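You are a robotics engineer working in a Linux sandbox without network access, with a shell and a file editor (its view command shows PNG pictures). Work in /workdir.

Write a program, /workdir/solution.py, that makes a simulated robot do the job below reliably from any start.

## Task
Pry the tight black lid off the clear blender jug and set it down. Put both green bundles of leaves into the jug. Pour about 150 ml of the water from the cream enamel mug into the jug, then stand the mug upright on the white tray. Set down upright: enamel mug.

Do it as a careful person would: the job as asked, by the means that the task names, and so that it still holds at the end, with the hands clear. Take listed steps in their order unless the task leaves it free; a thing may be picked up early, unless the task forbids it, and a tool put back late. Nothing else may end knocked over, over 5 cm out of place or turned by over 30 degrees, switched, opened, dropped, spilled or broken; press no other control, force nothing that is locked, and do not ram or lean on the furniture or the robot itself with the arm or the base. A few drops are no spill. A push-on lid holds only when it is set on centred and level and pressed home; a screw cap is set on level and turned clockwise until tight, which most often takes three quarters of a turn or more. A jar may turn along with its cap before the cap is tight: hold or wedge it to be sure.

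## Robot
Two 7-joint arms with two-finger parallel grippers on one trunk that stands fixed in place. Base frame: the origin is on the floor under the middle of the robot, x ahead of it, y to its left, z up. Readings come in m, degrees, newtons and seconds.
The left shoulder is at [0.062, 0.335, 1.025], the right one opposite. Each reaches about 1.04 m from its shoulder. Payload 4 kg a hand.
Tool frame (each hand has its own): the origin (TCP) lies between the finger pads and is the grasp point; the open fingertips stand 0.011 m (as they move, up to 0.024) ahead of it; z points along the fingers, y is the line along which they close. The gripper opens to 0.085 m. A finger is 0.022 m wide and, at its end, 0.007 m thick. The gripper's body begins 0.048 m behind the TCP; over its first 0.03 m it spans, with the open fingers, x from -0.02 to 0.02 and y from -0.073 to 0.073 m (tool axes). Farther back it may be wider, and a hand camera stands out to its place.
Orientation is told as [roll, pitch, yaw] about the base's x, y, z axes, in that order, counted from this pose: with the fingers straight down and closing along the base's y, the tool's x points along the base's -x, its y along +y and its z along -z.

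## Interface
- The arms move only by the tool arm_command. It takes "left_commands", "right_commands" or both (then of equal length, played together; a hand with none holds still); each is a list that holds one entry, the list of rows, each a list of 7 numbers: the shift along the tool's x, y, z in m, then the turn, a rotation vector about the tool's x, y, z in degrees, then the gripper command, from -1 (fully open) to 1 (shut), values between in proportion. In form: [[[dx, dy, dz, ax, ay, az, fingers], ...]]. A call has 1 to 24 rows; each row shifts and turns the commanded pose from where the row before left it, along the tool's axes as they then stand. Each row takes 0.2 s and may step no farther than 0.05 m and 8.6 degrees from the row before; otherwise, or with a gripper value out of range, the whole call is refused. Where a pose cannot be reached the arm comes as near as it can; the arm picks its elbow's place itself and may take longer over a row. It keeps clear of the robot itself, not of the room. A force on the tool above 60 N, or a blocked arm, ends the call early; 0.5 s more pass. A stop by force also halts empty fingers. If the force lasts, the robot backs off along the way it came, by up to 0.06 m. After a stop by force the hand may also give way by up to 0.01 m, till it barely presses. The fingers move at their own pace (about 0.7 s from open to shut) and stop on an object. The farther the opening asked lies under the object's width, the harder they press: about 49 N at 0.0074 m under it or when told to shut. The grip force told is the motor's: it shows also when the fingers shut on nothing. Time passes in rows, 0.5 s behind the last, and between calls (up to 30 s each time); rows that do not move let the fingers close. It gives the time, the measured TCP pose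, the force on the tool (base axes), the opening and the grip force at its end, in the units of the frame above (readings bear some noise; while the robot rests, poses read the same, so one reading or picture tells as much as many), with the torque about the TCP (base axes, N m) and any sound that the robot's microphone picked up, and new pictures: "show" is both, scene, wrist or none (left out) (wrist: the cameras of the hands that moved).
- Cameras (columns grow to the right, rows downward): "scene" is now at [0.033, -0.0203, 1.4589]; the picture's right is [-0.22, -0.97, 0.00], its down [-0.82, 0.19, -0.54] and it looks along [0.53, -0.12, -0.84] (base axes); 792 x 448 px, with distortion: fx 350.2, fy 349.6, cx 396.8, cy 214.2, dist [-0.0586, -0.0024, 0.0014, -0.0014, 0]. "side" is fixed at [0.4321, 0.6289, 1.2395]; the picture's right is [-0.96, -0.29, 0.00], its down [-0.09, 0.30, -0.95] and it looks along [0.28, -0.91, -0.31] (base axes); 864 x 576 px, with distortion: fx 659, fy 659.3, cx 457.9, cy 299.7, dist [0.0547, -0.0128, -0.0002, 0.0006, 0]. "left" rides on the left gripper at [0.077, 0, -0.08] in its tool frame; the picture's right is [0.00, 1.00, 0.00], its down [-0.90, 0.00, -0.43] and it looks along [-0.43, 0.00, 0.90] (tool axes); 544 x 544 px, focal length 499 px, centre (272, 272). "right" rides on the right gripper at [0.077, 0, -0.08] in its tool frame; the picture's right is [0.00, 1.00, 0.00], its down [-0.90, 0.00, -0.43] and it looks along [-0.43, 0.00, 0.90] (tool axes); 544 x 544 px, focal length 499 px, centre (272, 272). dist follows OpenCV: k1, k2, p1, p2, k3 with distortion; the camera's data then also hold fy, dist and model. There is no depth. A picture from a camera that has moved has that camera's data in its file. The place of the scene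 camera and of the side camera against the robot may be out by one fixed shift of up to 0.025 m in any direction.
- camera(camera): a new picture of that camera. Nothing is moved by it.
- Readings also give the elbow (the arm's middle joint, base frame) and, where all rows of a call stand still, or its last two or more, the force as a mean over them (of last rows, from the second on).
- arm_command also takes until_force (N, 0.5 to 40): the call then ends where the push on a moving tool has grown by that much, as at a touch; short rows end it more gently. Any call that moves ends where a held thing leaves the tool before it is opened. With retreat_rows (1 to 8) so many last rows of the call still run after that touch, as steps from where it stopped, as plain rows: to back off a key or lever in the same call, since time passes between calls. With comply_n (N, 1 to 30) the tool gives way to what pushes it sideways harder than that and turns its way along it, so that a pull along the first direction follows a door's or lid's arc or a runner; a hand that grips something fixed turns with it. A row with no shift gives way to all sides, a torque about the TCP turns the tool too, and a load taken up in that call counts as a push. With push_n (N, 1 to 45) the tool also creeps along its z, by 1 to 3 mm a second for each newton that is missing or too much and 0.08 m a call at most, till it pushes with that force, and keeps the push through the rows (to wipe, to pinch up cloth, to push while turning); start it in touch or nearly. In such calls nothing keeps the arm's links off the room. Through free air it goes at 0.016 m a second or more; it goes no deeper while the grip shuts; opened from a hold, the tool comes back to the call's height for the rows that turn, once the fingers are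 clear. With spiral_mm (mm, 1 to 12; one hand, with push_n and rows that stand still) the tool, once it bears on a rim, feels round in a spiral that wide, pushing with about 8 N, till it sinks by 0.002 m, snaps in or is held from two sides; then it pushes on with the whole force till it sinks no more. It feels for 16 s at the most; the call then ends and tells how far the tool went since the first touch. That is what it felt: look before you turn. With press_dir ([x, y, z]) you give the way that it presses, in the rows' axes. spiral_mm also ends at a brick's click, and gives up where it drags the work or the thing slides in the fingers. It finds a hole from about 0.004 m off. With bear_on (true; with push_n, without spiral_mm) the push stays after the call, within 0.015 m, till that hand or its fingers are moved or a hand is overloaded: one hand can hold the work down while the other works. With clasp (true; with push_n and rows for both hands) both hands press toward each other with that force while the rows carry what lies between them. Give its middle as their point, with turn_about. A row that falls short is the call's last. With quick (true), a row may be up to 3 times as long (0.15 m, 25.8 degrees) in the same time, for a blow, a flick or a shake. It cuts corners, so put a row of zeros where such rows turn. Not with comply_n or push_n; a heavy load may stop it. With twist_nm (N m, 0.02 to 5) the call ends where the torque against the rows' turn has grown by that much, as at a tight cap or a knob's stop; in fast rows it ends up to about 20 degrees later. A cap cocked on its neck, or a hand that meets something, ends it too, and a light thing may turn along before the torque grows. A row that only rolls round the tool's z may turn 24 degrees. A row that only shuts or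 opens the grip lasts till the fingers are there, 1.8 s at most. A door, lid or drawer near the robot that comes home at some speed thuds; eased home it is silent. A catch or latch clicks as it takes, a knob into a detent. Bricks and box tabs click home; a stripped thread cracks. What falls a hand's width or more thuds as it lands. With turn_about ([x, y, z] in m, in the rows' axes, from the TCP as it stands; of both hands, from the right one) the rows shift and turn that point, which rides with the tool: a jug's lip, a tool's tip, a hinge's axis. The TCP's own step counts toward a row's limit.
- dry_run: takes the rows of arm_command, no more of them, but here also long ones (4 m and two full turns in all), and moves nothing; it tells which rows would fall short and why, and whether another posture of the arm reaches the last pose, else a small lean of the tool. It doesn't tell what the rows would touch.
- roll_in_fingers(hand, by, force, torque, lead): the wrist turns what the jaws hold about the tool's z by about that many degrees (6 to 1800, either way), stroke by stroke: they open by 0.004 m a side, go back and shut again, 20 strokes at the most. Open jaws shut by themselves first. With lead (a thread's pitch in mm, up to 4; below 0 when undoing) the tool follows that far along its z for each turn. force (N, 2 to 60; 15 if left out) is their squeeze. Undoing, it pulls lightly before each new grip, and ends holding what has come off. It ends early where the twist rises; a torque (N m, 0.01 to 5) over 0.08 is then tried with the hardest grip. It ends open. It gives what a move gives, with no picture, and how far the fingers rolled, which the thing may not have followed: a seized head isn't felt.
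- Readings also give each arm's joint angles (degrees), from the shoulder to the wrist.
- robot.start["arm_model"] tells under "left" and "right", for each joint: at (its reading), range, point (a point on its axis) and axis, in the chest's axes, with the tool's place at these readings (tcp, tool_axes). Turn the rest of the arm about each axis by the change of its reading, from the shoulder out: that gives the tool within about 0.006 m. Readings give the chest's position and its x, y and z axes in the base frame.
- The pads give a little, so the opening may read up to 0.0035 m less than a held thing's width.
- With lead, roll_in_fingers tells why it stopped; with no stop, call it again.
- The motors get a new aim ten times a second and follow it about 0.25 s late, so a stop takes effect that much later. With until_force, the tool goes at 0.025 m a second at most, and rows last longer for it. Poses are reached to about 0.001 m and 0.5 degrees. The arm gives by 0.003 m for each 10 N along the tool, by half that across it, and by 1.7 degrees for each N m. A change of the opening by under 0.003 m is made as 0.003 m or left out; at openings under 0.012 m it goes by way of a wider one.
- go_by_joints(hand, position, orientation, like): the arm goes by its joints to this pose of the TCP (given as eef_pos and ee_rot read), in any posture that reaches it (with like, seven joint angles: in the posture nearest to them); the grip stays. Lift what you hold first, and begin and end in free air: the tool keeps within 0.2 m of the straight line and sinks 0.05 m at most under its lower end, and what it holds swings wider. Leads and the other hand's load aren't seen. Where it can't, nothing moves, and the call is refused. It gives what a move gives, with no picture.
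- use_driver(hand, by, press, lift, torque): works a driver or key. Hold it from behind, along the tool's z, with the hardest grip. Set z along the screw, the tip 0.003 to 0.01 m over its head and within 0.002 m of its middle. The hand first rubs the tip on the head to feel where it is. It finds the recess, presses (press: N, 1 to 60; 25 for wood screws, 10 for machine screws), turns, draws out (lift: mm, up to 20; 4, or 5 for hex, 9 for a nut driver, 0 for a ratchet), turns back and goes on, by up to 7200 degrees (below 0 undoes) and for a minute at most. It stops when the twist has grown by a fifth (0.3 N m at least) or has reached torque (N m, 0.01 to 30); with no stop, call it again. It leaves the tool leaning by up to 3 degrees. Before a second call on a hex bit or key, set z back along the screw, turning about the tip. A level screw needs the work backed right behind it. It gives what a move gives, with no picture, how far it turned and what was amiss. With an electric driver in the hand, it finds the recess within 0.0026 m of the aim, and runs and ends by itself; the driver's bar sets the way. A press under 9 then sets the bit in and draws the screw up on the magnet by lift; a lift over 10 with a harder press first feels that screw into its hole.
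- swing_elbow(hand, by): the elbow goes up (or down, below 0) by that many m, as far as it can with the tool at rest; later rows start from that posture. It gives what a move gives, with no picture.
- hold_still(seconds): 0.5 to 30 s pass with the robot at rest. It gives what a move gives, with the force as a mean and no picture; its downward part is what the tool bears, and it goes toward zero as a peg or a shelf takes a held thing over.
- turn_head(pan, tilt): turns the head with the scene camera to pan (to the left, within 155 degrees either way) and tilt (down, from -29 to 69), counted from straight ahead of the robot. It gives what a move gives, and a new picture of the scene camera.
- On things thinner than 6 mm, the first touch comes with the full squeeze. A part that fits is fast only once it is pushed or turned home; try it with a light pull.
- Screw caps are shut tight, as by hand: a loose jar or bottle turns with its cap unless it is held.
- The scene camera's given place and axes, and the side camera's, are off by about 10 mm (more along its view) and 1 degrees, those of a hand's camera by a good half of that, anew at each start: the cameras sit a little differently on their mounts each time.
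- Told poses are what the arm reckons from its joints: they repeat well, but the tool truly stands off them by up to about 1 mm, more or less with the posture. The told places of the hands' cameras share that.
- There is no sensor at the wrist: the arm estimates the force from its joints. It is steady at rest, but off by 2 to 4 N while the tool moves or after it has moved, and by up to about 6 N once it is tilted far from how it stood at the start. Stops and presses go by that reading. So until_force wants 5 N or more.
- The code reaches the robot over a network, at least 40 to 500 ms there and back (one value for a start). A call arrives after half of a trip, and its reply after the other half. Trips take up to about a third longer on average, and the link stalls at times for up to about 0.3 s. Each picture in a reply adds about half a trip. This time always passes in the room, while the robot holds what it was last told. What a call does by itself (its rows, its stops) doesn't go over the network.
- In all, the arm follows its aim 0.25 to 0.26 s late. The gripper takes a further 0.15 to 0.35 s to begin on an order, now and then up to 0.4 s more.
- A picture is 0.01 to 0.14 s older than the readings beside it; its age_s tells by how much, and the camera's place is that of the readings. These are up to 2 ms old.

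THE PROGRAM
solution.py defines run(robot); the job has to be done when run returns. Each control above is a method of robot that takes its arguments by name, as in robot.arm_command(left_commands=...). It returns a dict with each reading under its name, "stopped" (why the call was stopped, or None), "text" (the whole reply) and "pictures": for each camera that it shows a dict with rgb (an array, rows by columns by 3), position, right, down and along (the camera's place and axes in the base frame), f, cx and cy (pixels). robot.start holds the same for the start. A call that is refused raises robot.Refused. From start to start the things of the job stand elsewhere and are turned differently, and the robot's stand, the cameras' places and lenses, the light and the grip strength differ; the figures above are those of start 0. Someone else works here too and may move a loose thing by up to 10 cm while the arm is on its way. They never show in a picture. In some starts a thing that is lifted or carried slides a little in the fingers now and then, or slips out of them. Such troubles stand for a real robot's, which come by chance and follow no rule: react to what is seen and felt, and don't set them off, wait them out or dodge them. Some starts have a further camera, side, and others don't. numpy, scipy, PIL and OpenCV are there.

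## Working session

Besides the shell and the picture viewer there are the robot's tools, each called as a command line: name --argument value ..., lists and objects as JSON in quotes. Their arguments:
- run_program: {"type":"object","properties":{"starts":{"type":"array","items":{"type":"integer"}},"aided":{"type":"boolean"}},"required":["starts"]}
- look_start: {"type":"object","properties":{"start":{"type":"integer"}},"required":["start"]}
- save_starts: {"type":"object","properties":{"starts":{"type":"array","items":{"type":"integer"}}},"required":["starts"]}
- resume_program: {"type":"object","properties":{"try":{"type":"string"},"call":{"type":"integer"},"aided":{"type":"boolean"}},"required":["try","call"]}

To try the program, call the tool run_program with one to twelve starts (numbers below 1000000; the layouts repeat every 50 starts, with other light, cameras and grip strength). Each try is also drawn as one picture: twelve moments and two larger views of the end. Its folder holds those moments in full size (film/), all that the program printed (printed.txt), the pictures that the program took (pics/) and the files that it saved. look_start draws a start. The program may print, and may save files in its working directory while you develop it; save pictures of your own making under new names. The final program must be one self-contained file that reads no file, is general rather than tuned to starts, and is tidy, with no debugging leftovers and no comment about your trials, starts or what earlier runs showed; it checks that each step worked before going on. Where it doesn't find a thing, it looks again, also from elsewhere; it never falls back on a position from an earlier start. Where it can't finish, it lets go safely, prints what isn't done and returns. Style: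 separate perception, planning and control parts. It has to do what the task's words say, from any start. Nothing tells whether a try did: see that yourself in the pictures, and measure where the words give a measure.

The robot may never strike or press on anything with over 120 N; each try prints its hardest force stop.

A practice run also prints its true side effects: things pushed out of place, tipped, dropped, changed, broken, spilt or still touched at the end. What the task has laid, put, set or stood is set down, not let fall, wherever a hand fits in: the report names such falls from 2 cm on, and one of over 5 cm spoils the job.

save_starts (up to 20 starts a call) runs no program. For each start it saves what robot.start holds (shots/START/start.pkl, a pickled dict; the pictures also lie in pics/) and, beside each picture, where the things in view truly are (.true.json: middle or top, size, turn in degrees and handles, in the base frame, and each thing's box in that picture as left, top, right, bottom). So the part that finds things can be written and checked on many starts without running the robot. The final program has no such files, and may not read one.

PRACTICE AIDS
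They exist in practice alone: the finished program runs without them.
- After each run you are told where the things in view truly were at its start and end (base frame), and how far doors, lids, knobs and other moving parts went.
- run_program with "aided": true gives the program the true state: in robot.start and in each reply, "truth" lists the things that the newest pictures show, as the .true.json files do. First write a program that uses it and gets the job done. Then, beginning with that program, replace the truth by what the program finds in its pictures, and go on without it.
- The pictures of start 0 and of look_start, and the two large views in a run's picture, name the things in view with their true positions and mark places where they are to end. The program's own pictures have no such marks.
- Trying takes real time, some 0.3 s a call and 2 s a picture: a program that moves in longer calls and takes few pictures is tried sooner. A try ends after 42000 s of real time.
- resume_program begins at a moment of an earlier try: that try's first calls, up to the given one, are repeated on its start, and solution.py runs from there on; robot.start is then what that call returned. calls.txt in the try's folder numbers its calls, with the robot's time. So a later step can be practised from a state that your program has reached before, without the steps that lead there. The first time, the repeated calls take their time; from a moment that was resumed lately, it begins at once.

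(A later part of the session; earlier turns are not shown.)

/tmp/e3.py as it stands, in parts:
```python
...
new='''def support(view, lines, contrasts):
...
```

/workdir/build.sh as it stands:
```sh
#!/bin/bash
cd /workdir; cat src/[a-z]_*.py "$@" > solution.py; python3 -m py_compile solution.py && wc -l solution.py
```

```bash
cd /workdir; cp dev/final_056.py solution.py; ls runs/059*/ runs/059*/pics; cat dev/mock.py
```

```text
runs/059_start31/:
calls.txt
film
film.png
pics
printed.txt
solution.py
st.pkl

runs/059_start31/pics:
196_right.json
196_right.png
197_side.json
197_side.png
import os;os.environ['OMP_NUM_THREADS']=os.environ['OPENBLAS_NUM_THREADS']='1'
import pickle,sys,time,copy,numpy as np,traceback
sys.path.insert(0,'/workdir/dev')
from rec import S
from scipy.spatial.transform import Rotation as R
LAY=pickle.load(open('/workdir/dev/layouts.pkl','rb'))
def variant(n):
    L=copy.deepcopy(LAY[n%30])
    if n<30: return L
    r=np.random.default_rng(n)
    for _ in range(200):
        M=copy.deepcopy(L);f=M['front']
        M['jug']=(r.uniform(f+.06,f+.28),max(L['jug'][1]+r.uniform(-.04,.04),M['side']+.075),r.uniform(-180,180))
        M['mug']=(r.uniform(f+.04,f+.33),L['mug'][1]+r.uniform(-.04,.04),r.choice([0,r.uniform(-180,180)]))
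        t=np.array(L['tray']);d=np.array([r.uniform(f+.14,f+.28)-t[0],r.uniform(-.04,.04),r.uniform(-12,12)+r.choice([0,180])]);M['tray']=tuple(t+d)
        T=S.turn(S.UP,d[2])[:2,:2];M['bundles']=[(*(t[:2]+d[:2]+T@(np.array(b[:2])-t[:2])),b[2]+d[2]) for b in L['bundles']]
        w=S.World();fill(w,M)
        ok=S.clearance_along(w.jug[None],S.JUG_BALLS+[0,0,.001,0],w.solids('jug','counter'))>0.004 and w.inside_tray(w.jug[:3,3])<-.05 and w.inside_tray(w.mug[:3,3])<-.05 and S.clearance_along(w.mug[None],S.MUG_BALLS,w.solids('mug','counter'))>0.006
        if ok and all(f+.03<b[0]<f+.39 for b in M['bundles']): return M
    return L
def fill(w,L):
    sp=lambda v,z:S.standing_pose(np.array([v[0],v[1],z]),v[2] if len(v)>2 else 0)
    w.front,w.oven_side=L['front'],L['side'];w.jug=sp(L['jug'],.76);w.mug=sp(L['mug'],.76);w.tray=sp(L['tray'],.764);w.box=sp(L['box'],.76)
    w.bundles=[sp(b,.785) for b in L['bundles']];w.surveyed=True
class Robot:
    class Refused(Exception): pass
    def __init__(s,L):
        s.start=dict(L['start']);s.r=dict(s.start);s.arm={k:S.Arm(s.r['arm_model'][k],np.array(s.r['chest position'])) for k in('left','right')}
        s.q={k:np.array(s.r[k+'_joint angles'],float) for k in s.arm};s.T=0;s.calls=0
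        for k in s.arm: s.put(k,s.arm[k].forward(s.q[k])[2])
        s.start=dict(s.r)
    def put(s,k,P):
        s.r[k+'_eef_pos']=P[:3,3].copy();s.r[k+'_ee_rot']=R.from_matrix(P[:3,:3]@S.Hand.LEVEL_DOWN).as_euler('xyz',degrees=True);s.r[k+'_joint angles']=s.q[k].copy();setattr(s,k,P)
    def reply(s,**k): s.calls+=1;return dict(s.r,stopped=None,pictures={'left':0,'right':0,'scene':0},**k)
    def arm_command(s,left_commands=None,right_commands=None,**o):
        k='left' if left_commands else 'right';P=getattr(s,k);bad={}
        for row in (left_commands or right_commands)[0]:
            assert np.linalg.norm(row[:3])<=.05 and np.linalg.norm(row[3:6])<=8.6
            P=P@S.make_pose(row[:3],R.from_rotvec(row[3:6],degrees=True).as_matrix());s.T+=.2
            if np.any(row[:6]):
                s.q[k],e=s.arm[k].converge(s.q[k],P,4)
                if e>.003 or s.arm[k].slack(s.q[k])<-3: bad={'out of reach':1}
        s.r[k+'_finger_gap']=max((1-row[6])/2*.085,s.r.get(k+'_width',0));s.r[k+'_grip_force']=10*(s.r[k+'_finger_gap']>(1-row[6])/2*.085+1e-6);s.put(k,P);s.T+=.7;return s.reply(**bad)
    def go_by_joints(s,hand,position,orientation,like):
        P=S.make_pose(position,R.from_euler('xyz',orientation,degrees=True).as_matrix()@S.Hand.LEVEL_DOWN)
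        q,e=s.arm[hand].converge(np.array(like),P,4);s.T+=1+np.abs(q-s.q[hand]).max()/25;s.q[hand]=q;s.put(hand,P);return s.reply()
    def camera(s,camera): return s.reply()
    def turn_head(s,**k): return s.reply()
    def hold_still(s,seconds): s.T+=seconds;return s.reply()
G={}
S.View=lambda *a:None
S.Job.calibrate=lambda s,h:s.park(h)
def locate_room(s):
    s.overview();w=s.world;fill(w,G['L']);w.surveyed=False
    s.look(s.right,np.array([w.front+.25,w.oven_side+.2,.76]),(0.58,0.64),(55,60),-15);s.look(s.right,np.array([w.front+.44,w.oven_side,.96]),(.6,.66),(25,30),-25);s.look(s.left,S.at_height(w.box[:3,3],.83),(0.45,0.5),(70,60,50))
S.Job.locate_room=locate_room
S.Job.sight_jug=lambda s,v,near,span,**k:near
S.Job.sight_tray=lambda s,v,near:s.world.tray
S.Job.sight_bundles=lambda s,v,near,half:list(s.world.bundles)
S.find_handle=lambda ves,si:(S.azimuth_of((G['job'].world.jug if ves is S.JUG else G['job'].world.mug)[:3,0]),1)
S.find_rim=lambda v,ves,near,span:(near,1)
S.find_lid=lambda v,near,span:(near,1)
S.bundle_lies_at=lambda v,p:True
S.read_held_mug=lambda v,e:(e,G["ml"],True)
def leaves(a,jug):
    out=[np.zeros((0,3))]
    for p in G['in']:
        g=S.grid(S.ticks(p[0],.02,.004),S.ticks(p[1],.02,.004),S.ticks(.14,.036,.004));out.append(g[np.hypot(g[:,0]-p[0],g[:,1]-p[1])<.022])
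    if len(G['in'])>1:
        r=np.random.default_rng(G['n']);c=S.circle(r.uniform(.015,.036),0,r.uniform(0,360));top=r.choice([0,.02,.035,.05])
        g=S.grid(S.ticks(c[0],.02,.004),S.ticks(c[1],.02,.004),np.arange(.173,.185+top,.004));out.append(g[S.Rod(c,c+(.165+top)*S.UP,.021).distance(g)<0])
        if 'out' not in G: G['out']=1;G['log'].append('out%.0f'%(1000*top))
    return np.vstack(out)
S.find_leaves=leaves
def grip(h,width):
    h.link.robot.r[h.side+'_width']=width;h.set_opening(max(width-.004,0))
S.Hand.shut_on=lambda h,load,pose,width,press=0:(grip(h,max(width,.006)),h.take(load,pose))
S.Hand.close_gently=lambda h,*a:grip(h,.04)
S.Hand.pull_toward=lambda h,p,l:(h.move(S.densify(np.array([h.aim,p]),.003,1.5)[5]),True)[1]
S.Hand.lower_to_touch=lambda h,d:h.move(S.shifted(h.aim,-d*S.UP))
_lg=S.Hand.let_go
def let_go(h,o):
    w=G['job'].world
    if h.load=='bundle' and h.pose[2,3]>.88: G['in'].append((np.linalg.inv(w.jug)@h.pose@h.held)[:3,3]);G['log'].append('top%.0f'%(1000*(G['in'][-1][2]+.075-.185)))
    h.link.robot.r[h.side+'_width']=0;_lg(h,o)
S.Hand.let_go=let_go
_tm=S.Job.tip_mug
def tip(s,pour,amount,tilt):
    _tm(s,pour,amount,tilt);G['ml']=S.water_kept(tilt-2)
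    if 'pour' not in G: G['pour']=1;G['log'].append('mug dip%.0f q1=%.0f'%(np.degrees(np.arccos(s.left.held[0,2])),s.left.joints[0]));G['log'].append('pour lip%.0f h%.0f'%(S.wrap(pour.azimuth-S.azimuth_of(np.cross(S.UP,s.left.pose[:3,1]))),1000*(pour.point[2]-s.world.jug[2,3]-.185)))
S.Job.tip_mug=tip
_cj=S.Job.carry_jug
def cj(s,h,t):
    a=s.world.jug;_cj(s,h,t);G['log'].append(h.side[0]);b=s.world.jug;G['log'].append('carry(%.2f,%.2f%s %.2f/%.0f)'%(b[0,3],b[1,3],' TRAY'*bool(b[2,3]>.761),*S.separation(a,b)))
S.Job.carry_jug=cj
_tb=S.Job.take_bundle
def tb(s,h):
    _tb(s,h);o=h.origin;G['log'].append('%s dip%.0f%s roll%.0f'%(h.side[0],np.degrees(np.arccos(h.held[2,0])),'f'*bool(o[2,0]<-.05),np.degrees(np.arcsin(abs(o[2,1])))))
S.Job.take_bundle=tb
_ji=S.Job.__init__
def ji(s,r): _ji(s,r);G['job']=s
S.Job.__init__=ji
S.print=lambda *a:G['log'].append('<'+' '.join(map(str,a))+'>') if not a[0].startswith(('Poured','All')) else 0
_at=S.Job.attempt
S.Job.attempt=lambda s,step,tries=1:_at(s,step,1)
def one(n):
    G.clear();G.update(n=n,L=variant(n),log=[],ml=178+(n*37)%35,**{'in':[]});r=Robot(G['L']);t=time.process_time()
    try: S.run(r)
    except Exception: G['log'].append(traceback.format_exc()[-600:])
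    w=G['job'].world
    if w.lid is not None and w.lid[2,3]>.761: G['log'].append('LIDONTRAY')
    return f"{n} T{r.T:.0f} cpu{time.process_time()-t:.0f} "+' '.join(G['log'])
if __name__=='__main__':
    from multiprocessing import Pool
    ns=eval(sys.argv[1])
    with Pool(int(os.environ.get("P",2))) as p:
        for line in p.imap(one,ns): print(line.replace('0.','.'),flush=True)
```

```bash
cd /workdir; python3 - <<'EOF'
from PIL import Image
fs=['059_start31/pics/196_right.png','059_start31/pics/197_side.png','057_start31/pics/198_right.png','057_start31/pics/200_side.png']
im=Image.new('RGB',(544+864,576*2))
for i,f in enumerate(fs): im.paste(Image.open('runs/'+f),((i%2)*544,(i//2)*576))
im.save('/tmp/v.png')
EOF
grep -l "blocked" runs/*/printed.txt runs/*/log.txt; grep -h -B2 -A3 "blocked" runs/*/log.txt | cut -c1-260 | head -60; tail -8 runs/059_start31/calls.txt; sed -n 150,165p runs/057_start31/calls.txt
```

```text
runs/029_start18/printed.txt
runs/056_start31/printed.txt
runs/057_start31/printed.txt
runs/029_start18/log.txt
[82 t=169]      r 3 p [0.7599 0.033  0.992 ] F [-0.4, -0.2, -9.4] open 0.0270 gap 0.0381 35.0  
[83 t=170]      r 2 p [0.7599 0.0332 0.9923] F [-1.4, -0.6, -9.5] open 0.0270 gap 0.0381 35.0  
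[84 t=172]      r 3 p [0.7598 0.0329 0.9908] F [-0.4, 1.4, -5.1] open 0.0270 gap 0.0381 34.9 stopped in row 3 (right hand): the arm was blocked; the commanded pose is now the measured one 
[84 t=172] PRINT pry_lid: stopped in row 3 (right hand): the arm was blocked; the commanded pose is now the measured one
[84 t=172] == recover
[86 t=175]      r 1 p [0.7602 0.0328 0.992 ] F [0.1, 2.1, 1.2] open 0.0601 gap 0.0605 0.1  
[87 t=176]      r 6 p [0.7316 0.0164 1.0484] F [-0.5, 0.7, 0.6] open 0.0601 gap 0.0605 0.0  
--
[118 t=238]      r 2 p [0.7623 0.0327 0.9915] F [1.2, -2.0, -10.4] open 0.0270 gap 0.0381 34.6  
[119 t=239]      r 3 p [0.7623 0.0324 0.9915] F [1.2, -1.5, -10.5] open 0.0270 gap 0.0381 34.3  
[120 t=241]      r 2 p [0.7621 0.0328 0.9894] F [0.7, -0.5, -4.8] open 0.0270 gap 0.0381 34.7 stopped in row 2 (right hand): the arm was blocked; the commanded pose is now the measured one 
[120 t=241] PRINT pry_lid: stopped in row 2 (right hand): the arm was blocked; the commanded pose is now the measured one
[120 t=241] == recover
[122 t=243]    TRUTH blender jug [   0.743    0.036    0.854 -177.       1.   ] blender lid [   0.767    0.036    0.965 -177.       1.   ]
[122 t=243]      r 1 p [0.7623 0.0326 0.9912] F [0.3, 0.1, 0.0] open 0.0601 gap 0.0605 0.0  
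154 348.7 s arm_command
155 351.4 s hold_still
156 351.5 s camera
157 353.7 s camera
158 360.0 s arm_command
159 360.1 s camera
160 360.4 s camera
161 362.1 s hold_still
150 331.8 s hold_still
151 331.9 s camera
152 339.7 s arm_command
153 345.1 s arm_command
154 348.7 s arm_command
155 351.4 s hold_still
156 351.5 s camera
157 353.7 s camera
158 360.0 s arm_command
159 364.4 s arm_command
160 364.5 s camera
161 364.7 s camera
162 364.9 s camera
163 365.1 s camera
164 366.8 s hold_still
```

View /tmp/v.png

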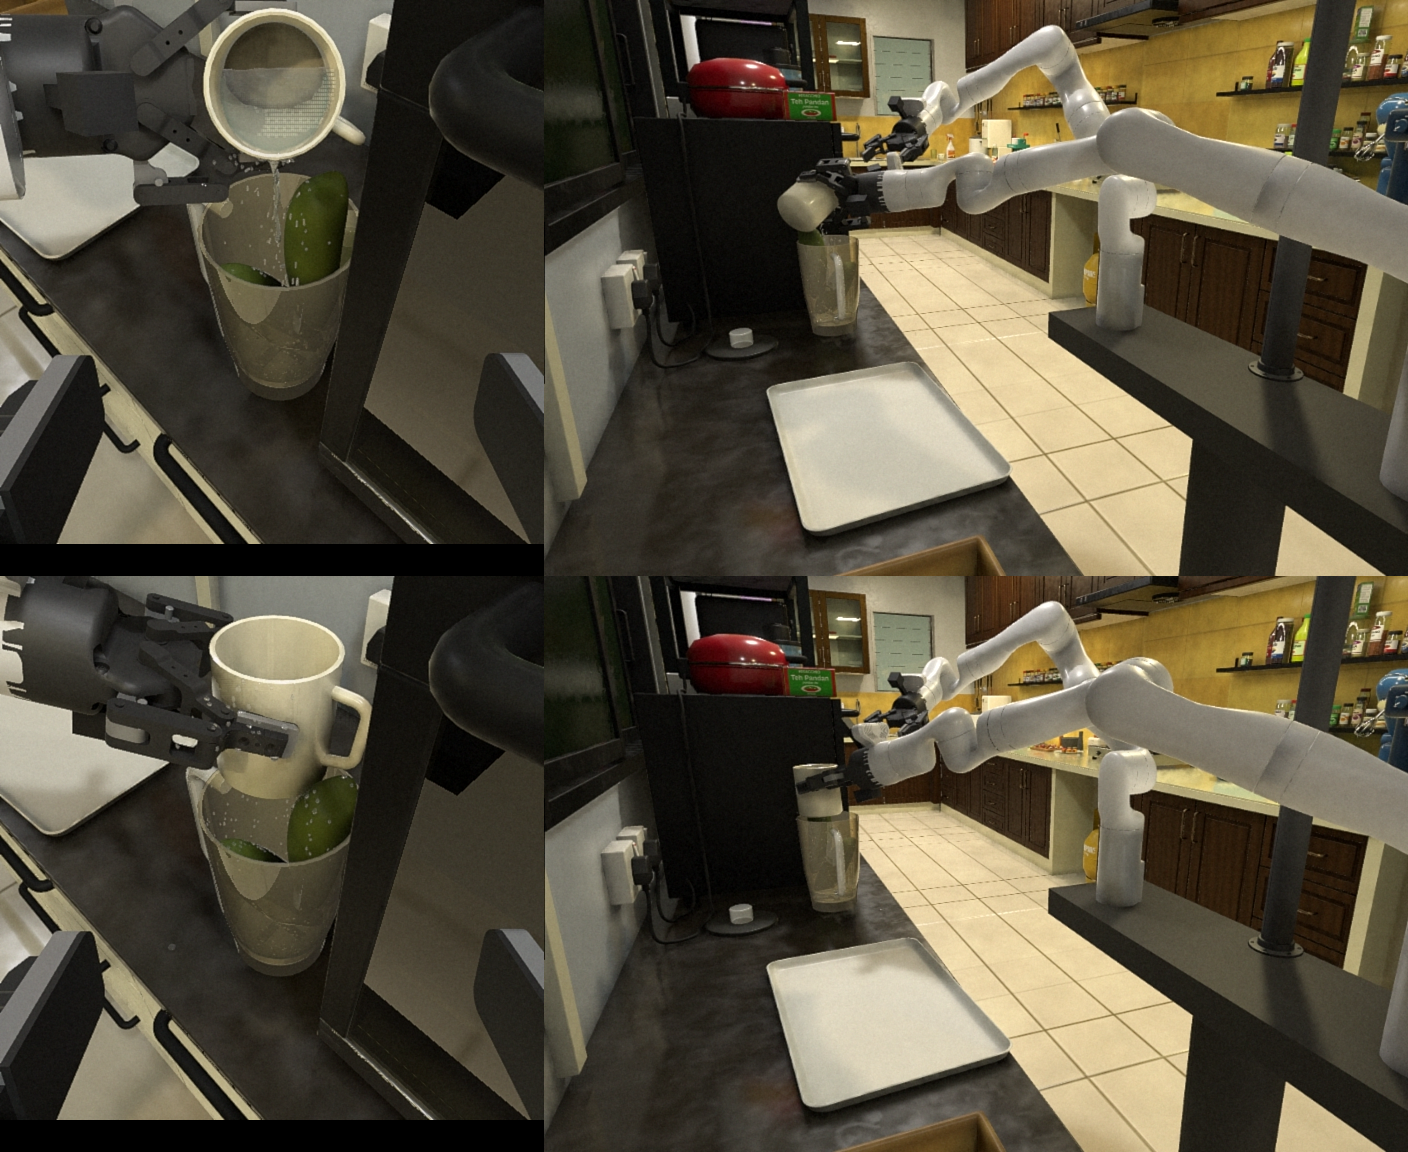

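```bash
cd /workdir; ./build.sh; cmp solution.py runs/056_start31/solution.py && echo identical
```

```text
2445 solution.py
identical
```

run_program --starts '[1031,2038,3007,4019,42,43,44,45,46,47,48,49]'

```text
start 1031: the program ran to its end; ended at 554 s after 225 calls; force stops 0; side effects: none; picture: runs/060_start1031/film.png
truly, at the start (base frame, m): blender jug middle [0.653, -0.45, 0.853], turned 90.0 degrees; pandan bundle middle [0.653, 0.122, 0.787], turned -176.0 degrees; pandan bundle middle [0.654, 0.062, 0.783], turned -168.0 degrees; enamel cup middle [0.634, 0.245, 0.805], turned 0.0 degrees; draining tray top [0.662, -0.015, 0.764], turned -176.0 degrees; pandan tea box middle [0.655, -0.615, 1.197], turned 0.0 degrees; oven door middle [0.608, -0.796, 0.981], turned to 0.0 degrees (shut 0.0, open 88.0)
truly, at the end (base frame, m): blender jug middle [0.651, -0.452, 0.853], turned 92.0 degrees; pandan bundle middle [0.677, -0.481, 0.909], turned -93.0 degrees; pandan bundle middle [0.643, -0.475, 0.843], turned 144.0 degrees; enamel cup middle [0.675, -0.116, 0.809], turned -105.0 degrees; draining tray top [0.662, -0.015, 0.764], turned -176.0 degrees; oven heat dial middle [0.585, -1.078, 1.03], turned to 0.0 degrees (shut 0.0, open 270.0); oven door middle [0.608, -0.796, 0.981], turned to 0.0 degrees (shut 0.0, open 88.0); oven timer middle [0.585, -1.078, 0.9], turned to 0.0 degrees (shut 0.0, open 270.0)
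truly, parts that move: oven door turns from 0 (shut) to 88 (open) degrees: 0 at the start, 0 to 0 on the way, 0 at the end; oven heat dial turns from 0 (shut) to 270 (open) degrees: 0 at the start, 0 to 0 on the way, 0 at the end; oven timer turns from 0 (shut) to 270 (open) degrees: 0 at the start, 0 to 0 on the way, 0 at the end; blender rotor turns from 0 (shut) to 360 (open) degrees: 0 at the start, -5.6 to 0 on the way, -5.6 at the end; waffle maker lid turns from 0 (shut) to 95 (open) degrees: -0 at the start, -0 to -0 on the way, -0 at the end; waffle maker socket switch turns from -7 (shut) to 7 (open) degrees: -7 at the start, -7 to -7 on the way, -7 at the end; oven socket switch turns from -7 (shut) to 7 (open) degrees: 7 at the start, 7 to 7 on the way, 7 at the end; sideboard top drawer slides from 0 (shut) to 280 (open) mm: 0 at the start, 0 to 0 on the way, 0 at the end
pour_water: stopped in row 24 (left hand): the arm was blocked; the commanded pose is now the measured one
Poured about 153 ml.
All done.

start 2038: the program ran to its end; ended at 569 s after 240 calls; force stops 0; side effects: none; picture: runs/060_start2038/film.png
truly, at the start (base frame, m): blender jug middle [0.761, -0.482, 0.853], turned -7.0 degrees; pandan bundle middle [0.857, -0.03, 0.787], turned 129.0 degrees; pandan bundle middle [0.808, -0.065, 0.783], turned 137.0 degrees; enamel cup middle [0.634, 0.159, 0.805], turned 0.0 degrees; draining tray top [0.75, -0.116, 0.764], turned 129.0 degrees; pandan tea box middle [0.655, -0.615, 1.197], turned 0.0 degrees; blender lid middle [0.738, -0.479, 0.963], turned -7.0 degrees
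truly, at the end (base frame, m): blender jug middle [0.762, -0.474, 0.853], turned -1.0 degrees; pandan bundle middle [0.754, -0.497, 0.914], turned 15.0 degrees; pandan bundle middle [0.739, -0.467, 0.842], turned 57.0 degrees; enamel cup middle [0.733, -0.139, 0.809], turned -22.0 degrees; draining tray top [0.75, -0.116, 0.764], turned 129.0 degrees; oven heat dial middle [0.585, -1.078, 1.03], turned to 0.0 degrees (shut 0.0, open 270.0); oven door middle [0.608, -0.796, 0.981], turned to 0.0 degrees (shut 0.0, open 88.0); oven timer middle [0.585, -1.078, 0.9], turned to 0.0 degrees (shut 0.0, open 270.0)
truly, parts that move: waffle maker lid turns from 0 (shut) to 95 (open) degrees: -0 at the start, -0 to -0 on the way, -0 at the end; oven door turns from 0 (shut) to 88 (open) degrees: 0 at the start, 0 to 0 on the way, 0 at the end; oven heat dial turns from 0 (shut) to 270 (open) degrees: 0 at the start, 0 to 0 on the way, 0 at the end; oven timer turns from 0 (shut) to 270 (open) degrees: 0 at the start, 0 to 0 on the way, 0 at the end; blender rotor turns from 0 (shut) to 360 (open) degrees: -0 at the start, -0 to 9.5 on the way, 7.8 at the end; waffle maker socket switch turns from -7 (shut) to 7 (open) degrees: -7 at the start, -7 to -7 on the way, -7 at the end; sideboard top drawer slides from 0 (shut) to 280 (open) mm: 0 at the start, 0 to 0 on the way, 0 at the end; oven socket switch turns from -7 (shut) to 7 (open) degrees: 7 at the start, 7 to 7 on the way, 7 at the end
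pour_water: it slipped out of the fingers
Poured about 141 ml.
All done.

start 3007: the program ran to its end; ended at 520 s after 209 calls; force stops 0; side effects: none; picture: runs/060_start3007/film.png
truly, at the start (base frame, m): blender jug middle [0.593, -0.424, 0.853], turned -115.0 degrees; pandan bundle middle [0.829, 0.07, 0.787], turned 115.0 degrees; pandan bundle middle [0.774, 0.048, 0.783], turned 123.0 degrees; enamel cup middle [0.575, 0.277, 0.805], turned 85.0 degrees; draining tray top [0.705, 0.012, 0.764], turned 115.0 degrees
truly, at the end (base frame, m): blender jug middle [0.598, -0.423, 0.853], turned -112.0 degrees; pandan bundle middle [0.593, -0.379, 0.895], turned -178.0 degrees; pandan bundle middle [0.599, -0.407, 0.842], turned -90.0 degrees; enamel cup middle [0.712, 0.035, 0.809], turned 67.0 degrees; draining tray top [0.705, 0.012, 0.764], turned 115.0 degrees; oven heat dial middle [0.585, -1.028, 1.03], turned to 0.0 degrees (shut 0.0, open 270.0); oven timer middle [0.585, -1.028, 0.9], turned to 0.0 degrees (shut 0.0, open 270.0); oven door middle [0.608, -0.746, 0.981], turned to 0.0 degrees (shut 0.0, open 88.0)
truly, parts that move: oven heat dial turns from 0 (shut) to 270 (open) degrees: 0 at the start, 0 to 0 on the way, 0 at the end; oven timer turns from 0 (shut) to 270 (open) degrees: 0 at the start, 0 to 0 on the way, 0 at the end; oven door turns from 0 (shut) to 88 (open) degrees: 0 at the start, 0 to 0 on the way, 0 at the end; blender rotor turns from 0 (shut) to 360 (open) degrees: -0 at the start, -8.8 to -0 on the way, -4.4 at the end; waffle maker lid turns from 0 (shut) to 95 (open) degrees: -0 at the start, -0 to -0 on the way, -0 at the end; waffle maker socket switch turns from -7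 (shut) to 7 (open) degrees: -7 at the start, -7 to -7 on the way, -7 at the end; oven socket switch turns from -7 (shut) to 7 (open) degrees: 7 at the start, 7 to 7 on the way, 7 at the end; sideboard top drawer slides from 0 (shut) to 280 (open) mm: 0 at the start, 0 to 0 on the way, 0 at the end
Poured about 147 ml.
All done.

start 4019: the program ran to its end; ended at 456 s after 193 calls; force stops 0; side effects: none; picture: runs/060_start4019/film.png
truly, at the start (base frame, m): blender jug middle [0.606, -0.432, 0.853], turned 142.0 degrees; pandan bundle middle [0.564, -0.113, 0.787], turned -99.0 degrees; pandan bundle middle [0.622, -0.124, 0.783], turned -91.0 degrees; enamel cup middle [0.719, 0.086, 0.805], turned -16.0 degrees; draining tray top [0.699, -0.133, 0.764], turned -98.0 degrees; pandan tea box middle [0.655, -0.565, 1.197], turned 0.0 degrees; blender lid middle [0.624, -0.447, 0.963], turned 142.0 degrees
truly, at the end (base frame, m): blender jug middle [0.608, -0.434, 0.853], turned 135.0 degrees; pandan bundle middle [0.635, -0.468, 0.854], turned -1.0 degrees; pandan bundle middle [0.612, -0.435, 0.849], turned 37.0 degrees; enamel cup middle [0.777, -0.161, 0.809], turned -73.0 degrees; draining tray top [0.699, -0.133, 0.764], turned -98.0 degrees; oven door middle [0.608, -0.746, 0.981], turned to 0.0 degrees (shut 0.0, open 88.0)
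truly, parts that move: oven door turns from 0 (shut) to 88 (open) degrees: 0 at the start, 0 to 0 on the way, 0 at the end; waffle maker lid turns from 0 (shut) to 95 (open) degrees: -0 at the start, -0 to -0 on the way, -0 at the end; blender rotor turns from 0 (shut) to 360 (open) degrees: -0 at the start, -3.7 to 0.2 on the way, -3.7 at the end; oven heat dial turns from 0 (shut) to 270 (open) degrees: 0 at the start, 0 to 0 on the way, 0 at the end; oven timer turns from 0 (shut) to 270 (open) degrees: 0 at the start, 0 to 0 on the way, 0 at the end; waffle maker socket switch turns from -7 (shut) to 7 (open) degrees: -7 at the start, -7 to -7 on the way, -7 at the end; oven socket switch turns from -7 (shut) to 7 (open) degrees: 7 at the start, 7 to 7 on the way, 7 at the end; sideboard top drawer slides from 0 (shut) to 280 (open) mm: 0 at the start, 0 to 0 on the way, 0 at the end
Poured about 144 ml.
All done.

start 42: the program ran to its end; ended at 437 s after 169 calls; force stops 0; side effects: none; picture: runs/060_start42/film.png
truly, at the start (base frame, m): blender jug middle [0.69, -0.223, 0.853], turned -170.0 degrees; pandan bundle middle [0.67, 0.182, 0.787], turned -127.0 degrees; pandan bundle middle [0.716, 0.144, 0.783], turned -119.0 degrees; enamel cup middle [0.684, 0.417, 0.805], turned 0.0 degrees; draining tray top [0.78, 0.1, 0.764], turned -126.0 degrees; blender lid middle [0.713, -0.219, 0.963], turned -170.0 degrees; pandan tea box middle [0.705, -0.515, 1.197], turned 0.0 degrees
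truly, at the end (base frame, m): blender jug middle [0.69, -0.223, 0.853], turned -172.0 degrees; pandan bundle middle [0.732, -0.198, 0.913], turned 114.0 degrees; pandan bundle middle [0.707, -0.217, 0.842], turned 155.0 degrees; enamel cup middle [0.813, 0.076, 0.809], turned -82.0 degrees; draining tray top [0.78, 0.1, 0.764], turned -127.0 degrees; oven heat dial middle [0.635, -0.978, 1.03], turned to 0.0 degrees (shut 0.0, open 270.0); oven timer middle [0.635, -0.978, 0.9], turned to 0.0 degrees (shut 0.0, open 270.0)
truly, parts that move: oven door turns from 0 (shut) to 88 (open) degrees: 0 at the start, 0 to 0 on the way, 0 at the end; oven heat dial turns from 0 (shut) to 270 (open) degrees: 0 at the start, 0 to 0 on the way, 0 at the end; oven timer turns from 0 (shut) to 270 (open) degrees: 0 at the start, 0 to 0 on the way, 0 at the end; waffle maker lid turns from 0 (shut) to 95 (open) degrees: -0 at the start, -0 to -0 on the way, -0 at the end; blender rotor turns from 0 (shut) to 360 (open) degrees: -0 at the start, -0 to 0.9 on the way, 0.9 at the end; waffle maker socket switch turns from -7 (shut) to 7 (open) degrees: -7 at the start, -7 to -7 on the way, -7 at the end; oven socket switch turns from -7 (shut) to 7 (open) degrees: 7 at the start, 7 to 7 on the way, 7 at the end; sideboard top drawer slides from 0 (shut) to 280 (open) mm: 0 at the start, 0 to 0 on the way, 0 at the end
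Poured about 154 ml.
All done.

start 43: the program ran to its end; ended at 622 s after 232 calls; force stops 0; side effects: none; picture: runs/060_start43/film.png
truly, at the start (base frame, m): blender jug middle [0.604, -0.448, 0.853], turned -19.0 degrees; pandan bundle middle [0.818, 0.072, 0.787], turned 130.0 degrees; pandan bundle middle [0.77, 0.036, 0.783], turned 138.0 degrees; enamel cup middle [0.591, 0.275, 0.805], turned 0.0 degrees; draining tray top [0.713, -0.016, 0.764], turned 130.0 degrees; blender lid middle [0.582, -0.44, 0.963], turned -19.0 degrees; pandan tea box middle [0.655, -0.615, 1.197], turned 0.0 degrees
truly, at the end (base frame, m): blender jug middle [0.606, -0.44, 0.853], turned -16.0 degrees; pandan bundle middle [0.604, -0.427, 0.848], turned 70.0 degrees; pandan bundle middle [0.555, -0.432, 0.858], turned -144.0 degrees; enamel cup middle [0.769, 0.034, 0.809], turned -64.0 degrees; draining tray top [0.713, -0.016, 0.764], turned 130.0 degrees; oven door middle [0.608, -0.796, 0.981], turned to 0.0 degrees (shut 0.0, open 88.0); oven timer middle [0.585, -1.078, 0.9], turned to 0.0 degrees (shut 0.0, open 270.0)
truly, parts that move: oven door turns from 0 (shut) to 88 (open) degrees: 0 at the start, 0 to 0 on the way, 0 at the end; waffle maker lid turns from 0 (shut) to 95 (open) degrees: -0 at the start, -0 to -0 on the way, -0 at the end; blender rotor turns from 0 (shut) to 360 (open) degrees: -0 at the start, -9.7 to -0 on the way, -9.7 at the end; oven timer turns from 0 (shut) to 270 (open) degrees: 0 at the start, 0 to 0 on the way, 0 at the end; waffle maker socket switch turns from -7 (shut) to 7 (open) degrees: -7 at the start, -7 to -7 on the way, -7 at the end; oven socket switch turns from -7 (shut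) to 7 (open) degrees: 7 at the start, 7 to 7 on the way, 7 at the end; sideboard top drawer slides from 0 (shut) to 280 (open) mm: 0 at the start, 0 to 0 on the way, 0 at the end; far sideboard door turns from 0 (shut) to 92 (open) degrees: 0 at the start, 0 to 0 on the way, 0 at the end
pour_water: the left hand touched something on its way
Poured about 147 ml.
All done.

start 44: the program ran to its end; ended at 489 s after 215 calls; force stops 0; side effects: none; picture: runs/060_start44/film.png
truly, at the start (base frame, m): blender jug middle [0.752, -0.447, 0.853], turned 165.0 degrees; pandan bundle middle [0.718, 0.018, 0.787], turned 180.0 degrees; pandan bundle middle [0.715, -0.041, 0.783], turned -172.0 degrees; enamel cup middle [0.682, 0.173, 0.805], turned -179.0 degrees; draining tray top [0.718, -0.119, 0.764], turned -180.0 degrees; pandan tea box middle [0.655, -0.565, 1.197], turned 0.0 degrees; blender lid middle [0.775, -0.453, 0.963], turned 165.0 degrees; oven door middle [0.608, -0.746, 0.981], turned to 0.0 degrees (shut 0.0, open 88.0)
truly, at the end (base frame, m): blender jug middle [0.753, -0.442, 0.853], turned 165.0 degrees; pandan bundle middle [0.77, -0.469, 0.905], turned 63.0 degrees; pandan bundle middle [0.777, -0.44, 0.842], turned 120.0 degrees; enamel cup middle [0.698, -0.037, 0.809], turned 157.0 degrees; draining tray top [0.718, -0.119, 0.764], turned -180.0 degrees; oven heat dial middle [0.585, -1.028, 1.03], turned to 0.0 degrees (shut 0.0, open 270.0); oven timer middle [0.585, -1.028, 0.9], turned to 0.0 degrees (shut 0.0, open 270.0); oven door middle [0.608, -0.746, 0.981], turned to 0.0 degrees (shut 0.0, open 88.0)
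truly, parts that move: oven door turns from 0 (shut) to 88 (open) degrees: 0 at the start, 0 to 0 on the way, 0 at the end; oven heat dial turns from 0 (shut) to 270 (open) degrees: 0 at the start, 0 to 0 on the way, 0 at the end; oven timer turns from 0 (shut) to 270 (open) degrees: 0 at the start, 0 to 0 on the way, 0 at the end; waffle maker lid turns from 0 (shut) to 95 (open) degrees: -0 at the start, -0 to -0 on the way, -0 at the end; blender rotor turns from 0 (shut) to 360 (open) degrees: 0 at the start, 0 to 3.1 on the way, 3.1 at the end; oven socket switch turns from -7 (shut) to 7 (open) degrees: 7 at the start, 7 to 7 on the way, 7 at the end; waffle maker socket switch turns from -7 (shut) to 7 (open) degrees: -7 at the start, -7 to -7 on the way, -7 at the end; sideboard top drawer slides from 0 (shut) to 280 (open) mm: 0 at the start, 0 to 0 on the way, 0 at the end
Poured about 149 ml.
All done.

start 45: the program ran to its end; ended at 465 s after 213 calls; force stops 0; side effects: none; picture: runs/060_start45/film.png
truly, at the start (base frame, m): blender jug middle [0.718, -0.434, 0.853], turned 23.0 degrees; pandan bundle middle [0.595, -0.03, 0.787], turned -94.0 degrees; pandan bundle middle [0.654, -0.036, 0.783], turned -86.0 degrees; enamel cup middle [0.612, 0.201, 0.805], turned 6.0 degrees; draining tray top [0.732, -0.038, 0.764], turned -93.0 degrees; pandan tea box middle [0.655, -0.565, 1.197], turned 0.0 degrees; blender lid middle [0.696, -0.443, 0.963], turned 23.0 degrees
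truly, at the end (base frame, m): blender jug middle [0.718, -0.43, 0.853], turned 25.0 degrees; pandan bundle middle [0.715, -0.425, 0.865], turned -98.0 degrees; pandan bundle middle [0.684, -0.451, 0.851], turned -18.0 degrees; enamel cup middle [0.816, -0.073, 0.809], turned -37.0 degrees; draining tray top [0.732, -0.038, 0.764], turned -93.0 degrees; oven heat dial middle [0.585, -1.028, 1.03], turned to 0.0 degrees (shut 0.0, open 270.0); oven timer middle [0.585, -1.028, 0.9], turned to 0.0 degrees (shut 0.0, open 270.0); oven door middle [0.608, -0.746, 0.981], turned to 0.0 degrees (shut 0.0, open 88.0)
truly, parts that move: oven door turns from 0 (shut) to 88 (open) degrees: 0 at the start, 0 to 0 on the way, 0 at the end; oven heat dial turns from 0 (shut) to 270 (open) degrees: 0 at the start, 0 to 0 on the way, 0 at the end; oven timer turns from 0 (shut) to 270 (open) degrees: 0 at the start, 0 to 0 on the way, 0 at the end; waffle maker lid turns from 0 (shut) to 95 (open) degrees: -0 at the start, -0 to -0 on the way, -0 at the end; blender rotor turns from 0 (shut) to 360 (open) degrees: -0 at the start, -32.1 to 4.5 on the way, -32 at the end; waffle maker socket switch turns from -7 (shut) to 7 (open) degrees: -7 at the start, -7 to -7 on the way, -7 at the end; oven socket switch turns from -7 (shut) to 7 (open) degrees: 7 at the start, 7 to 7 on the way, 7 at the end; sideboard top drawer slides from 0 (shut) to 280 (open) mm: 0 at the start, 0 to 0 on the way, 0 at the end
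Poured about 141 ml.
All done.

start 46: the program ran to its end; ended at 486 s after 209 calls; force stops 0; side effects: none; picture: runs/060_start46/film.png
truly, at the start (base frame, m): blender jug middle [0.77, -0.433, 0.853], turned 113.0 degrees; pandan bundle middle [0.609, 0.047, 0.787], turned -105.0 degrees; pandan bundle middle [0.665, 0.029, 0.783], turned -97.0 degrees; enamel cup middle [0.738, 0.28, 0.805], turned -17.0 degrees; draining tray top [0.741, 0.012, 0.764], turned -105.0 degrees; pandan tea box middle [0.655, -0.615, 1.197], turned 0.0 degrees
truly, at the end (base frame, m): blender jug middle [0.779, -0.433, 0.853], turned 102.0 degrees; pandan bundle middle [0.797, -0.471, 0.847], turned 3.0 degrees; pandan bundle middle [0.781, -0.431, 0.85], turned 0.0 degrees; enamel cup middle [0.718, 0.034, 0.809], turned -22.0 degrees; draining tray top [0.741, 0.012, 0.764], turned -105.0 degrees; oven heat dial middle [0.585, -1.078, 1.03], turned to 0.0 degrees (shut 0.0, open 270.0); oven door middle [0.608, -0.796, 0.981], turned to 0.0 degrees (shut 0.0, open 88.0); oven timer middle [0.585, -1.078, 0.9], turned to 0.0 degrees (shut 0.0, open 270.0)
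truly, parts that move: oven door turns from 0 (shut) to 88 (open) degrees: 0 at the start, 0 to 0 on the way, 0 at the end; oven heat dial turns from 0 (shut) to 270 (open) degrees: 0 at the start, 0 to 0 on the way, 0 at the end; oven timer turns from 0 (shut) to 270 (open) degrees: 0 at the start, 0 to 0 on the way, 0 at the end; waffle maker socket switch turns from -7 (shut) to 7 (open) degrees: -7 at the start, -7 to -7 on the way, -7 at the end; blender rotor turns from 0 (shut) to 360 (open) degrees: -0 at the start, -15.5 to -0 on the way, -13.9 at the end; oven socket switch turns from -7 (shut) to 7 (open) degrees: 7 at the start, 7 to 7 on the way, 7 at the end; waffle maker lid turns from 0 (shut) to 95 (open) degrees: -0 at the start, -0 to -0 on the way, -0 at the end; sideboard top drawer slides from 0 (shut) to 280 (open) mm: 0 at the start, 0 to 0 on the way, 0 at the end
Poured about 149 ml.
All done.

start 47: the program ran to its end; ended at 563 s after 219 calls; force stops 0; side effects: spilled 6 ml or g; something was spilt; picture: runs/060_start47/film.png
truly, at the start (base frame, m): blender jug middle [0.745, -0.44, 0.853], turned -125.0 degrees; pandan bundle middle [0.944, -0.051, 0.787], turned 71.0 degrees; pandan bundle middle [0.888, -0.03, 0.783], turned 79.0 degrees; enamel cup middle [0.684, 0.255, 0.805], turned 0.0 degrees; draining tray top [0.814, -0.008, 0.764], turned 72.0 degrees
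truly, at the end (base frame, m): blender jug middle [0.74, -0.433, 0.853], turned -132.0 degrees; pandan bundle middle [0.775, -0.399, 0.911], turned 149.0 degrees; pandan bundle middle [0.75, -0.418, 0.842], turned -174.0 degrees; enamel cup middle [0.856, -0.021, 0.809], turned -23.0 degrees; draining tray top [0.814, -0.008, 0.764], turned 72.0 degrees; oven heat dial middle [0.635, -1.028, 1.03], turned to 0.0 degrees (shut 0.0, open 270.0)
truly, parts that move: oven door turns from 0 (shut) to 88 (open) degrees: 0 at the start, 0 to 0 on the way, 0 at the end; oven heat dial turns from 0 (shut) to 270 (open) degrees: 0 at the start, 0 to 0 on the way, 0 at the end; blender rotor turns from 0 (shut) to 360 (open) degrees: 0 at the start, -1.2 to 0.3 on the way, -1.2 at the end; waffle maker socket switch turns from -7 (shut) to 7 (open) degrees: -7 at the start, -7 to -7 on the way, -7 at the end; sideboard top drawer slides from 0 (shut) to 280 (open) mm: 0 at the start, 0 to 0 on the way, 0 at the end; waffle maker lid turns from 0 (shut) to 95 (open) degrees: -0 at the start, -0 to -0 on the way, -0 at the end; oven socket switch turns from -7 (shut) to 7 (open) degrees: 7 at the start, 7 to 7 on the way, 7 at the end; far sideboard door turns from 0 (shut) to 92 (open) degrees: 0 at the start, 0 to 0 on the way, 0 at the end
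Poured about 149 ml.
All done.

start 48: the program ran to its end; ended at 463 s after 205 calls; force stops 0; side effects: none; picture: runs/060_start48/film.png
truly, at the start (base frame, m): blender jug middle [0.75, -0.316, 0.853], turned -2.0 degrees; pandan bundle middle [0.584, 0.091, 0.787], turned -127.0 degrees; pandan bundle middle [0.63, 0.053, 0.783], turned -119.0 degrees; enamel cup middle [0.655, 0.301, 0.805], turned 97.0 degrees; draining tray top [0.694, 0.009, 0.764], turned -127.0 degrees; pandan tea box middle [0.655, -0.565, 1.197], turned 0.0 degrees; oven door middle [0.608, -0.746, 0.981], turned to 0.0 degrees (shut 0.0, open 88.0)
truly, at the end (base frame, m): blender jug middle [0.746, -0.311, 0.853], turned 1.0 degrees; pandan bundle middle [0.734, -0.328, 0.845], turned -7.0 degrees; pandan bundle middle [0.716, -0.285, 0.871], turned -175.0 degrees; enamel cup middle [0.7, 0.045, 0.809], turned 67.0 degrees; draining tray top [0.694, 0.009, 0.764], turned -127.0 degrees; oven door middle [0.608, -0.746, 0.981], turned to 0.0 degrees (shut 0.0, open 88.0)
truly, parts that move: oven door turns from 0 (shut) to 88 (open) degrees: 0 at the start, 0 to 0 on the way, 0 at the end; waffle maker lid turns from 0 (shut) to 95 (open) degrees: -0 at the start, -0 to -0 on the way, -0 at the end; blender rotor turns from 0 (shut) to 360 (open) degrees: -0 at the start, -8.9 to -0 on the way, -8.9 at the end; waffle maker socket switch turns from -7 (shut) to 7 (open) degrees: -7 at the start, -7 to -7 on the way, -7 at the end; oven socket switch turns from -7 (shut) to 7 (open) degrees: 7 at the start, 7 to 7 on the way, 7 at the end; sideboard top drawer slides from 0 (shut) to 280 (open) mm: 0 at the start, 0 to 0 on the way,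 0 at the end; sideboard middle drawer slides from 0 (shut) to 280 (open) mm: 0 at the start, 0 to 0 on the way, 0 at the end
Poured about 141 ml.
All done.

start 49: the program ran to its end; ended at 448 s after 189 calls; force stops 0; side effects: none; picture: runs/060_start49/film.png
truly, at the start (base frame, m): blender jug middle [0.777, -0.283, 0.853], turned 175.0 degrees; pandan bundle middle [0.855, 0.235, 0.787], turned -176.0 degrees; pandan bundle middle [0.856, 0.175, 0.783], turned -168.0 degrees; enamel cup middle [0.634, 0.362, 0.805], turned 0.0 degrees; draining tray top [0.864, 0.098, 0.764], turned -176.0 degrees; pandan tea box middle [0.655, -0.565, 1.197], turned 0.0 degrees; oven door middle [0.608, -0.746, 0.981], turned to 0.0 degrees (shut 0.0, open 88.0)
truly, at the end (base frame, m): blender jug middle [0.777, -0.283, 0.853], turned 173.0 degrees; pandan bundle middle [0.825, -0.288, 0.857], turned 2.0 degrees; pandan bundle middle [0.786, -0.268, 0.853], turned 47.0 degrees; enamel cup middle [0.886, 0.062, 0.809], turned -53.0 degrees; draining tray top [0.864, 0.098, 0.764], turned -176.0 degrees; oven door middle [0.608, -0.746, 0.981], turned to 0.0 degrees (shut 0.0, open 88.0)
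truly, parts that move: oven door turns from 0 (shut) to 88 (open) degrees: 0 at the start, 0 to 0 on the way, 0 at the end; blender rotor turns from 0 (shut) to 360 (open) degrees: -0 at the start, -0.6 to 4.5 on the way, 4.5 at the end; waffle maker socket switch turns from -7 (shut) to 7 (open) degrees: -7 at the start, -7 to -7 on the way, -7 at the end; oven socket switch turns from -7 (shut) to 7 (open) degrees: 7 at the start, 7 to 7 on the way, 7 at the end; waffle maker lid turns from 0 (shut) to 95 (open) degrees: -0 at the start, -0 to -0 on the way, -0 at the end; sideboard top drawer slides from 0 (shut) to 280 (open) mm: 0 at the start, 0 to 0 on the way, 0 at the end
Poured about 150 ml.
All done.
```

```bash
cd /workdir; for r in 060_start47 060_start43 060_start1031 060_start2038; do echo $r; awk '$2>330' runs/$r/calls.txt | sed -E 's/ s / /; s/arm_command/A/; s/go_by_joints/J/; s/camera/C/; s/hold_still/H/' | tr '\n' ';'; echo; ls runs/$r/pics | grep png | tail -24 | tr '\n' ' '; echo; done
```

```text
060_start47
137 332.1 J;138 337.0 J;139 337.2 C;140 342.4 A;141 343.7 A;142 345.0 H;143 347.6 A;144 351.2 J;145 352.6 A;146 358.0 J;147 358.3 C;148 364.2 J;149 364.4 C;150 369.7 J;151 374.8 J;152 375.0 C;153 378.2 J;154 378.5 C;155 381.8 A;156 397.2 J;157 402.3 J;158 405.6 J;159 405.9 C;160 407.1 A;161 411.4 A;162 413.0 A;163 414.8 A;164 417.6 H;165 417.8 C;166 427.7 A;167 432.6 A;168 435.3 H;169 435.6 C;170 438.3 C;171 444.0 A;172 445.8 A;173 449.1 H;174 453.1 A;175 455.9 H;176 456.2 C;177 463.2 A;178 464.9 J;179 465.1 C;180 469.8 A;181 472.0 A;182 474.2 A;183 476.4 A;184 477.8 A;185 479.9 A;186 483.1 J;187 486.5 J;188 490.1 J;189 490.4 C;190 494.2 J;191 497.5 J;192 501.5 J;193 505.4 J;194 505.8 C;195 510.4 J;196 514.0 J;197 515.3 A;198 518.0 J;199 518.2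 C;200 520.5 A;201 521.4 A;202 525.1 A;203 526.7 A;204 528.4 A;205 533.2 A;206 538.9 A;207 540.6 A;208 542.5 A;209 544.2 A;210 546.1 A;211 548.1 A;212 550.4 A;213 553.7 J;214 554.0 C;215 556.9 J;216 559.7 J;217 562.8 J;
116_left.png 119_left.png 135_right.png 147_right.png 150_right.png 153_left.png 157_right.png 160_left.png 166_right.png 175_left.png 184_right.png 186_right.png 190_right.png 192_left.png 198_left.png 204_left.png 209_left.png 210_right.png 217_left.png 220_right.png 231_left.png 237_right.png 242_right.png 258_right.png 
060_start43
135 333.4 J;136 337.5 J;137 337.9 C;138 342.1 J;139 345.7 J;140 349.4 J;141 353.1 J;142 353.4 C;143 358.0 J;144 362.4 J;145 366.8 J;146 371.2 J;147 371.5 C;148 373.3 A;149 376.4 J;150 376.8 C;151 379.6 A;152 395.6 J;153 396.0 C;154 397.3 A;155 400.6 A;156 402.0 H;157 404.4 A;158 408.5 J;159 408.8 C;160 413.0 J;161 416.6 J;162 420.3 J;163 423.9 J;164 424.3 C;165 428.8 J;166 433.1 J;167 437.4 J;168 441.8 J;169 442.2 C;170 445.9 J;171 446.3 C;172 449.1 A;173 463.4 J;174 467.1 J;175 469.3 J;176 469.6 C;177 470.9 A;178 475.4 A;179 477.1 A;180 479.0 A;181 481.9 H;182 482.3 C;183 492.3 A;184 497.9 A;185 499.2 A;186 502.1 H;187 502.5 C;188 505.5 C;189 511.6 A;190 513.5 A;191 516.9 H;192 521.0 A;193 523.9 H;194 524.3 C;195 532.8 A;196 534.1 A;197 536.0 J;198 536.4 C;199 540.8 A;200 543.0 A;201 545.5 A;202 547.0 A;203 549.9 A;204 554.0 J;205 557.3 J;206 560.6 J;207 561.0 C;208 567.0 J;209 570.4 J;210 570.7 C;211 575.6 J;212 579.1 J;213 580.6 A;214 583.8 J;215 584.2 C;216 586.1 A;217 587.4 A;218 591.3 A;219 592.9 A;220 594.5 A;221 598.0 A;222 601.5 A;223 602.6 A;224 604.4 A;225 605.9 A;226 608.0 A;227 610.0 A;228 613.1 J;229 613.5 C;230 616.9 J;231 619.3 J;232 622.0 J;
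141_right.png 143_right.png 146_left.png 150_left.png 159_right.png 171_right.png 176_right.png 182_right.png 185_left.png 189_left.png 196_right.png 202_right.png 207_right.png 209_left.png 215_left.png 222_left.png 228_left.png 229_right.png 235_left.png 240_right.png 250_left.png 253_right.png 259_right.png 273_right.png 
060_start1031
145 335.2 A;146 339.0 A;147 341.6 H;148 341.8 C;149 344.4 C;150 350.5 A;151 354.3 A;152 355.4 H;153 361.1 A;154 366.5 A;155 369.7 A;156 372.8 A;157 375.1 A;158 376.3 A;159 378.2 A;160 383.5 J;161 386.1 J;162 388.8 J;163 392.0 J;164 395.2 J;165 395.3 C;166 400.6 J;167 400.7 C;168 404.7 J;169 408.5 J;170 412.4 J;171 416.2 J;172 416.4 C;173 421.3 J;174 423.9 J;175 426.2 J;176 426.4 C;177 428.5 A;178 436.9 J;179 440.7 J;180 444.3 J;181 444.5 C;182 445.4 A;183 449.6 A;184 451.5 A;185 453.1 A;186 455.8 H;187 455.9 C;188 463.5 A;189 468.9 A;190 472.6 A;191 475.2 H;192 475.4 C;193 477.5 C;194 481.1 A;195 481.2 C;196 484.8 A;197 486.4 H;198 491.8 A;199 493.1 A;200 496.2 H;201 500.2 A;202 502.8 H;203 502.9 C;204 511.4 A;205 512.9 A;206 515.0 J;207 517.1 J;208 519.6 J;209 519.7 C;210 523.7 A;211 525.7 A;212 527.9 A;213 529.1 A;214 531.1 A;215 533.8 J;216 537.0 J;217 539.9 J;218 540.0 C;219 545.0 J;220 549.3 J;221 553.6 J;
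125_right.png 128_left.png 132_left.png 144_right.png 156_right.png 160_right.png 164_right.png 168_left.png 174_left.png 180_left.png 186_left.png 187_right.png 206_right.png 208_right.png 214_right.png 218_left.png 224_left.png 230_left.png 236_left.png 237_right.png 239_right.png 248_left.png 254_right.png 264_left.png 
060_start2038
151 330.5 A;152 348.1 J;153 351.9 J;154 353.5 J;155 353.6 C;156 354.5 A;157 358.7 A;158 359.9 A;159 361.6 A;160 364.2 H;161 364.3 C;162 369.5 A;163 370.6 H;164 371.8 A;165 374.4 A;166 378.0 J;167 378.1 C;168 381.6 J;169 384.6 J;170 387.7 J;171 390.8 J;172 390.9 C;173 394.6 J;174 398.1 J;175 401.6 J;176 405.2 J;177 405.4 C;178 408.8 J;179 411.0 J;180 414.2 J;181 414.3 C;182 417.0 A;183 429.9 J;184 433.2 J;185 435.3 J;186 435.4 C;187 436.3 A;188 440.5 A;189 441.7 A;190 443.3 A;191 445.9 H;192 446.1 C;193 455.2 A;194 460.8 A;195 461.7 A;196 464.3 H;197 464.4 C;198 466.9 C;199 473.2 A;200 475.0 A;201 478.1 H;202 482.1 A;203 484.7 H;204 484.8 C;205 491.9 A;206 494.1 J;207 494.2 C;208 499.1 A;209 501.3 A;210 503.6 A;211 504.9 A;212 506.9 A;213 510.4 J;214 514.0 J;215 514.1 C;216 518.5 J;217 522.2 J;218 522.4 C;219 527.0 J;220 530.3 J;221 531.5 A;222 536.0 J;223 536.1 C;224 537.6 A;225 538.4 A;226 542.0 A;227 543.4 A;228 544.9 A;229 548.2 A;230 551.7 A;231 553.3 A;232 554.6 A;233 555.8 A;234 557.6 A;235 559.5 A;236 561.4 J;237 561.5 C;238 564.9 J;239 566.8 J;240 569.4 J;
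141_right.png 145_left.png 148_left.png 158_right.png 170_right.png 175_right.png 181_right.png 185_left.png 191_left.png 197_left.png 204_right.png 210_right.png 215_right.png 220_left.png 225_left.png 232_left.png 238_left.png 239_right.png 245_left.png 249_right.png 257_left.png 261_right.png 266_right.png 281_right.png 
```

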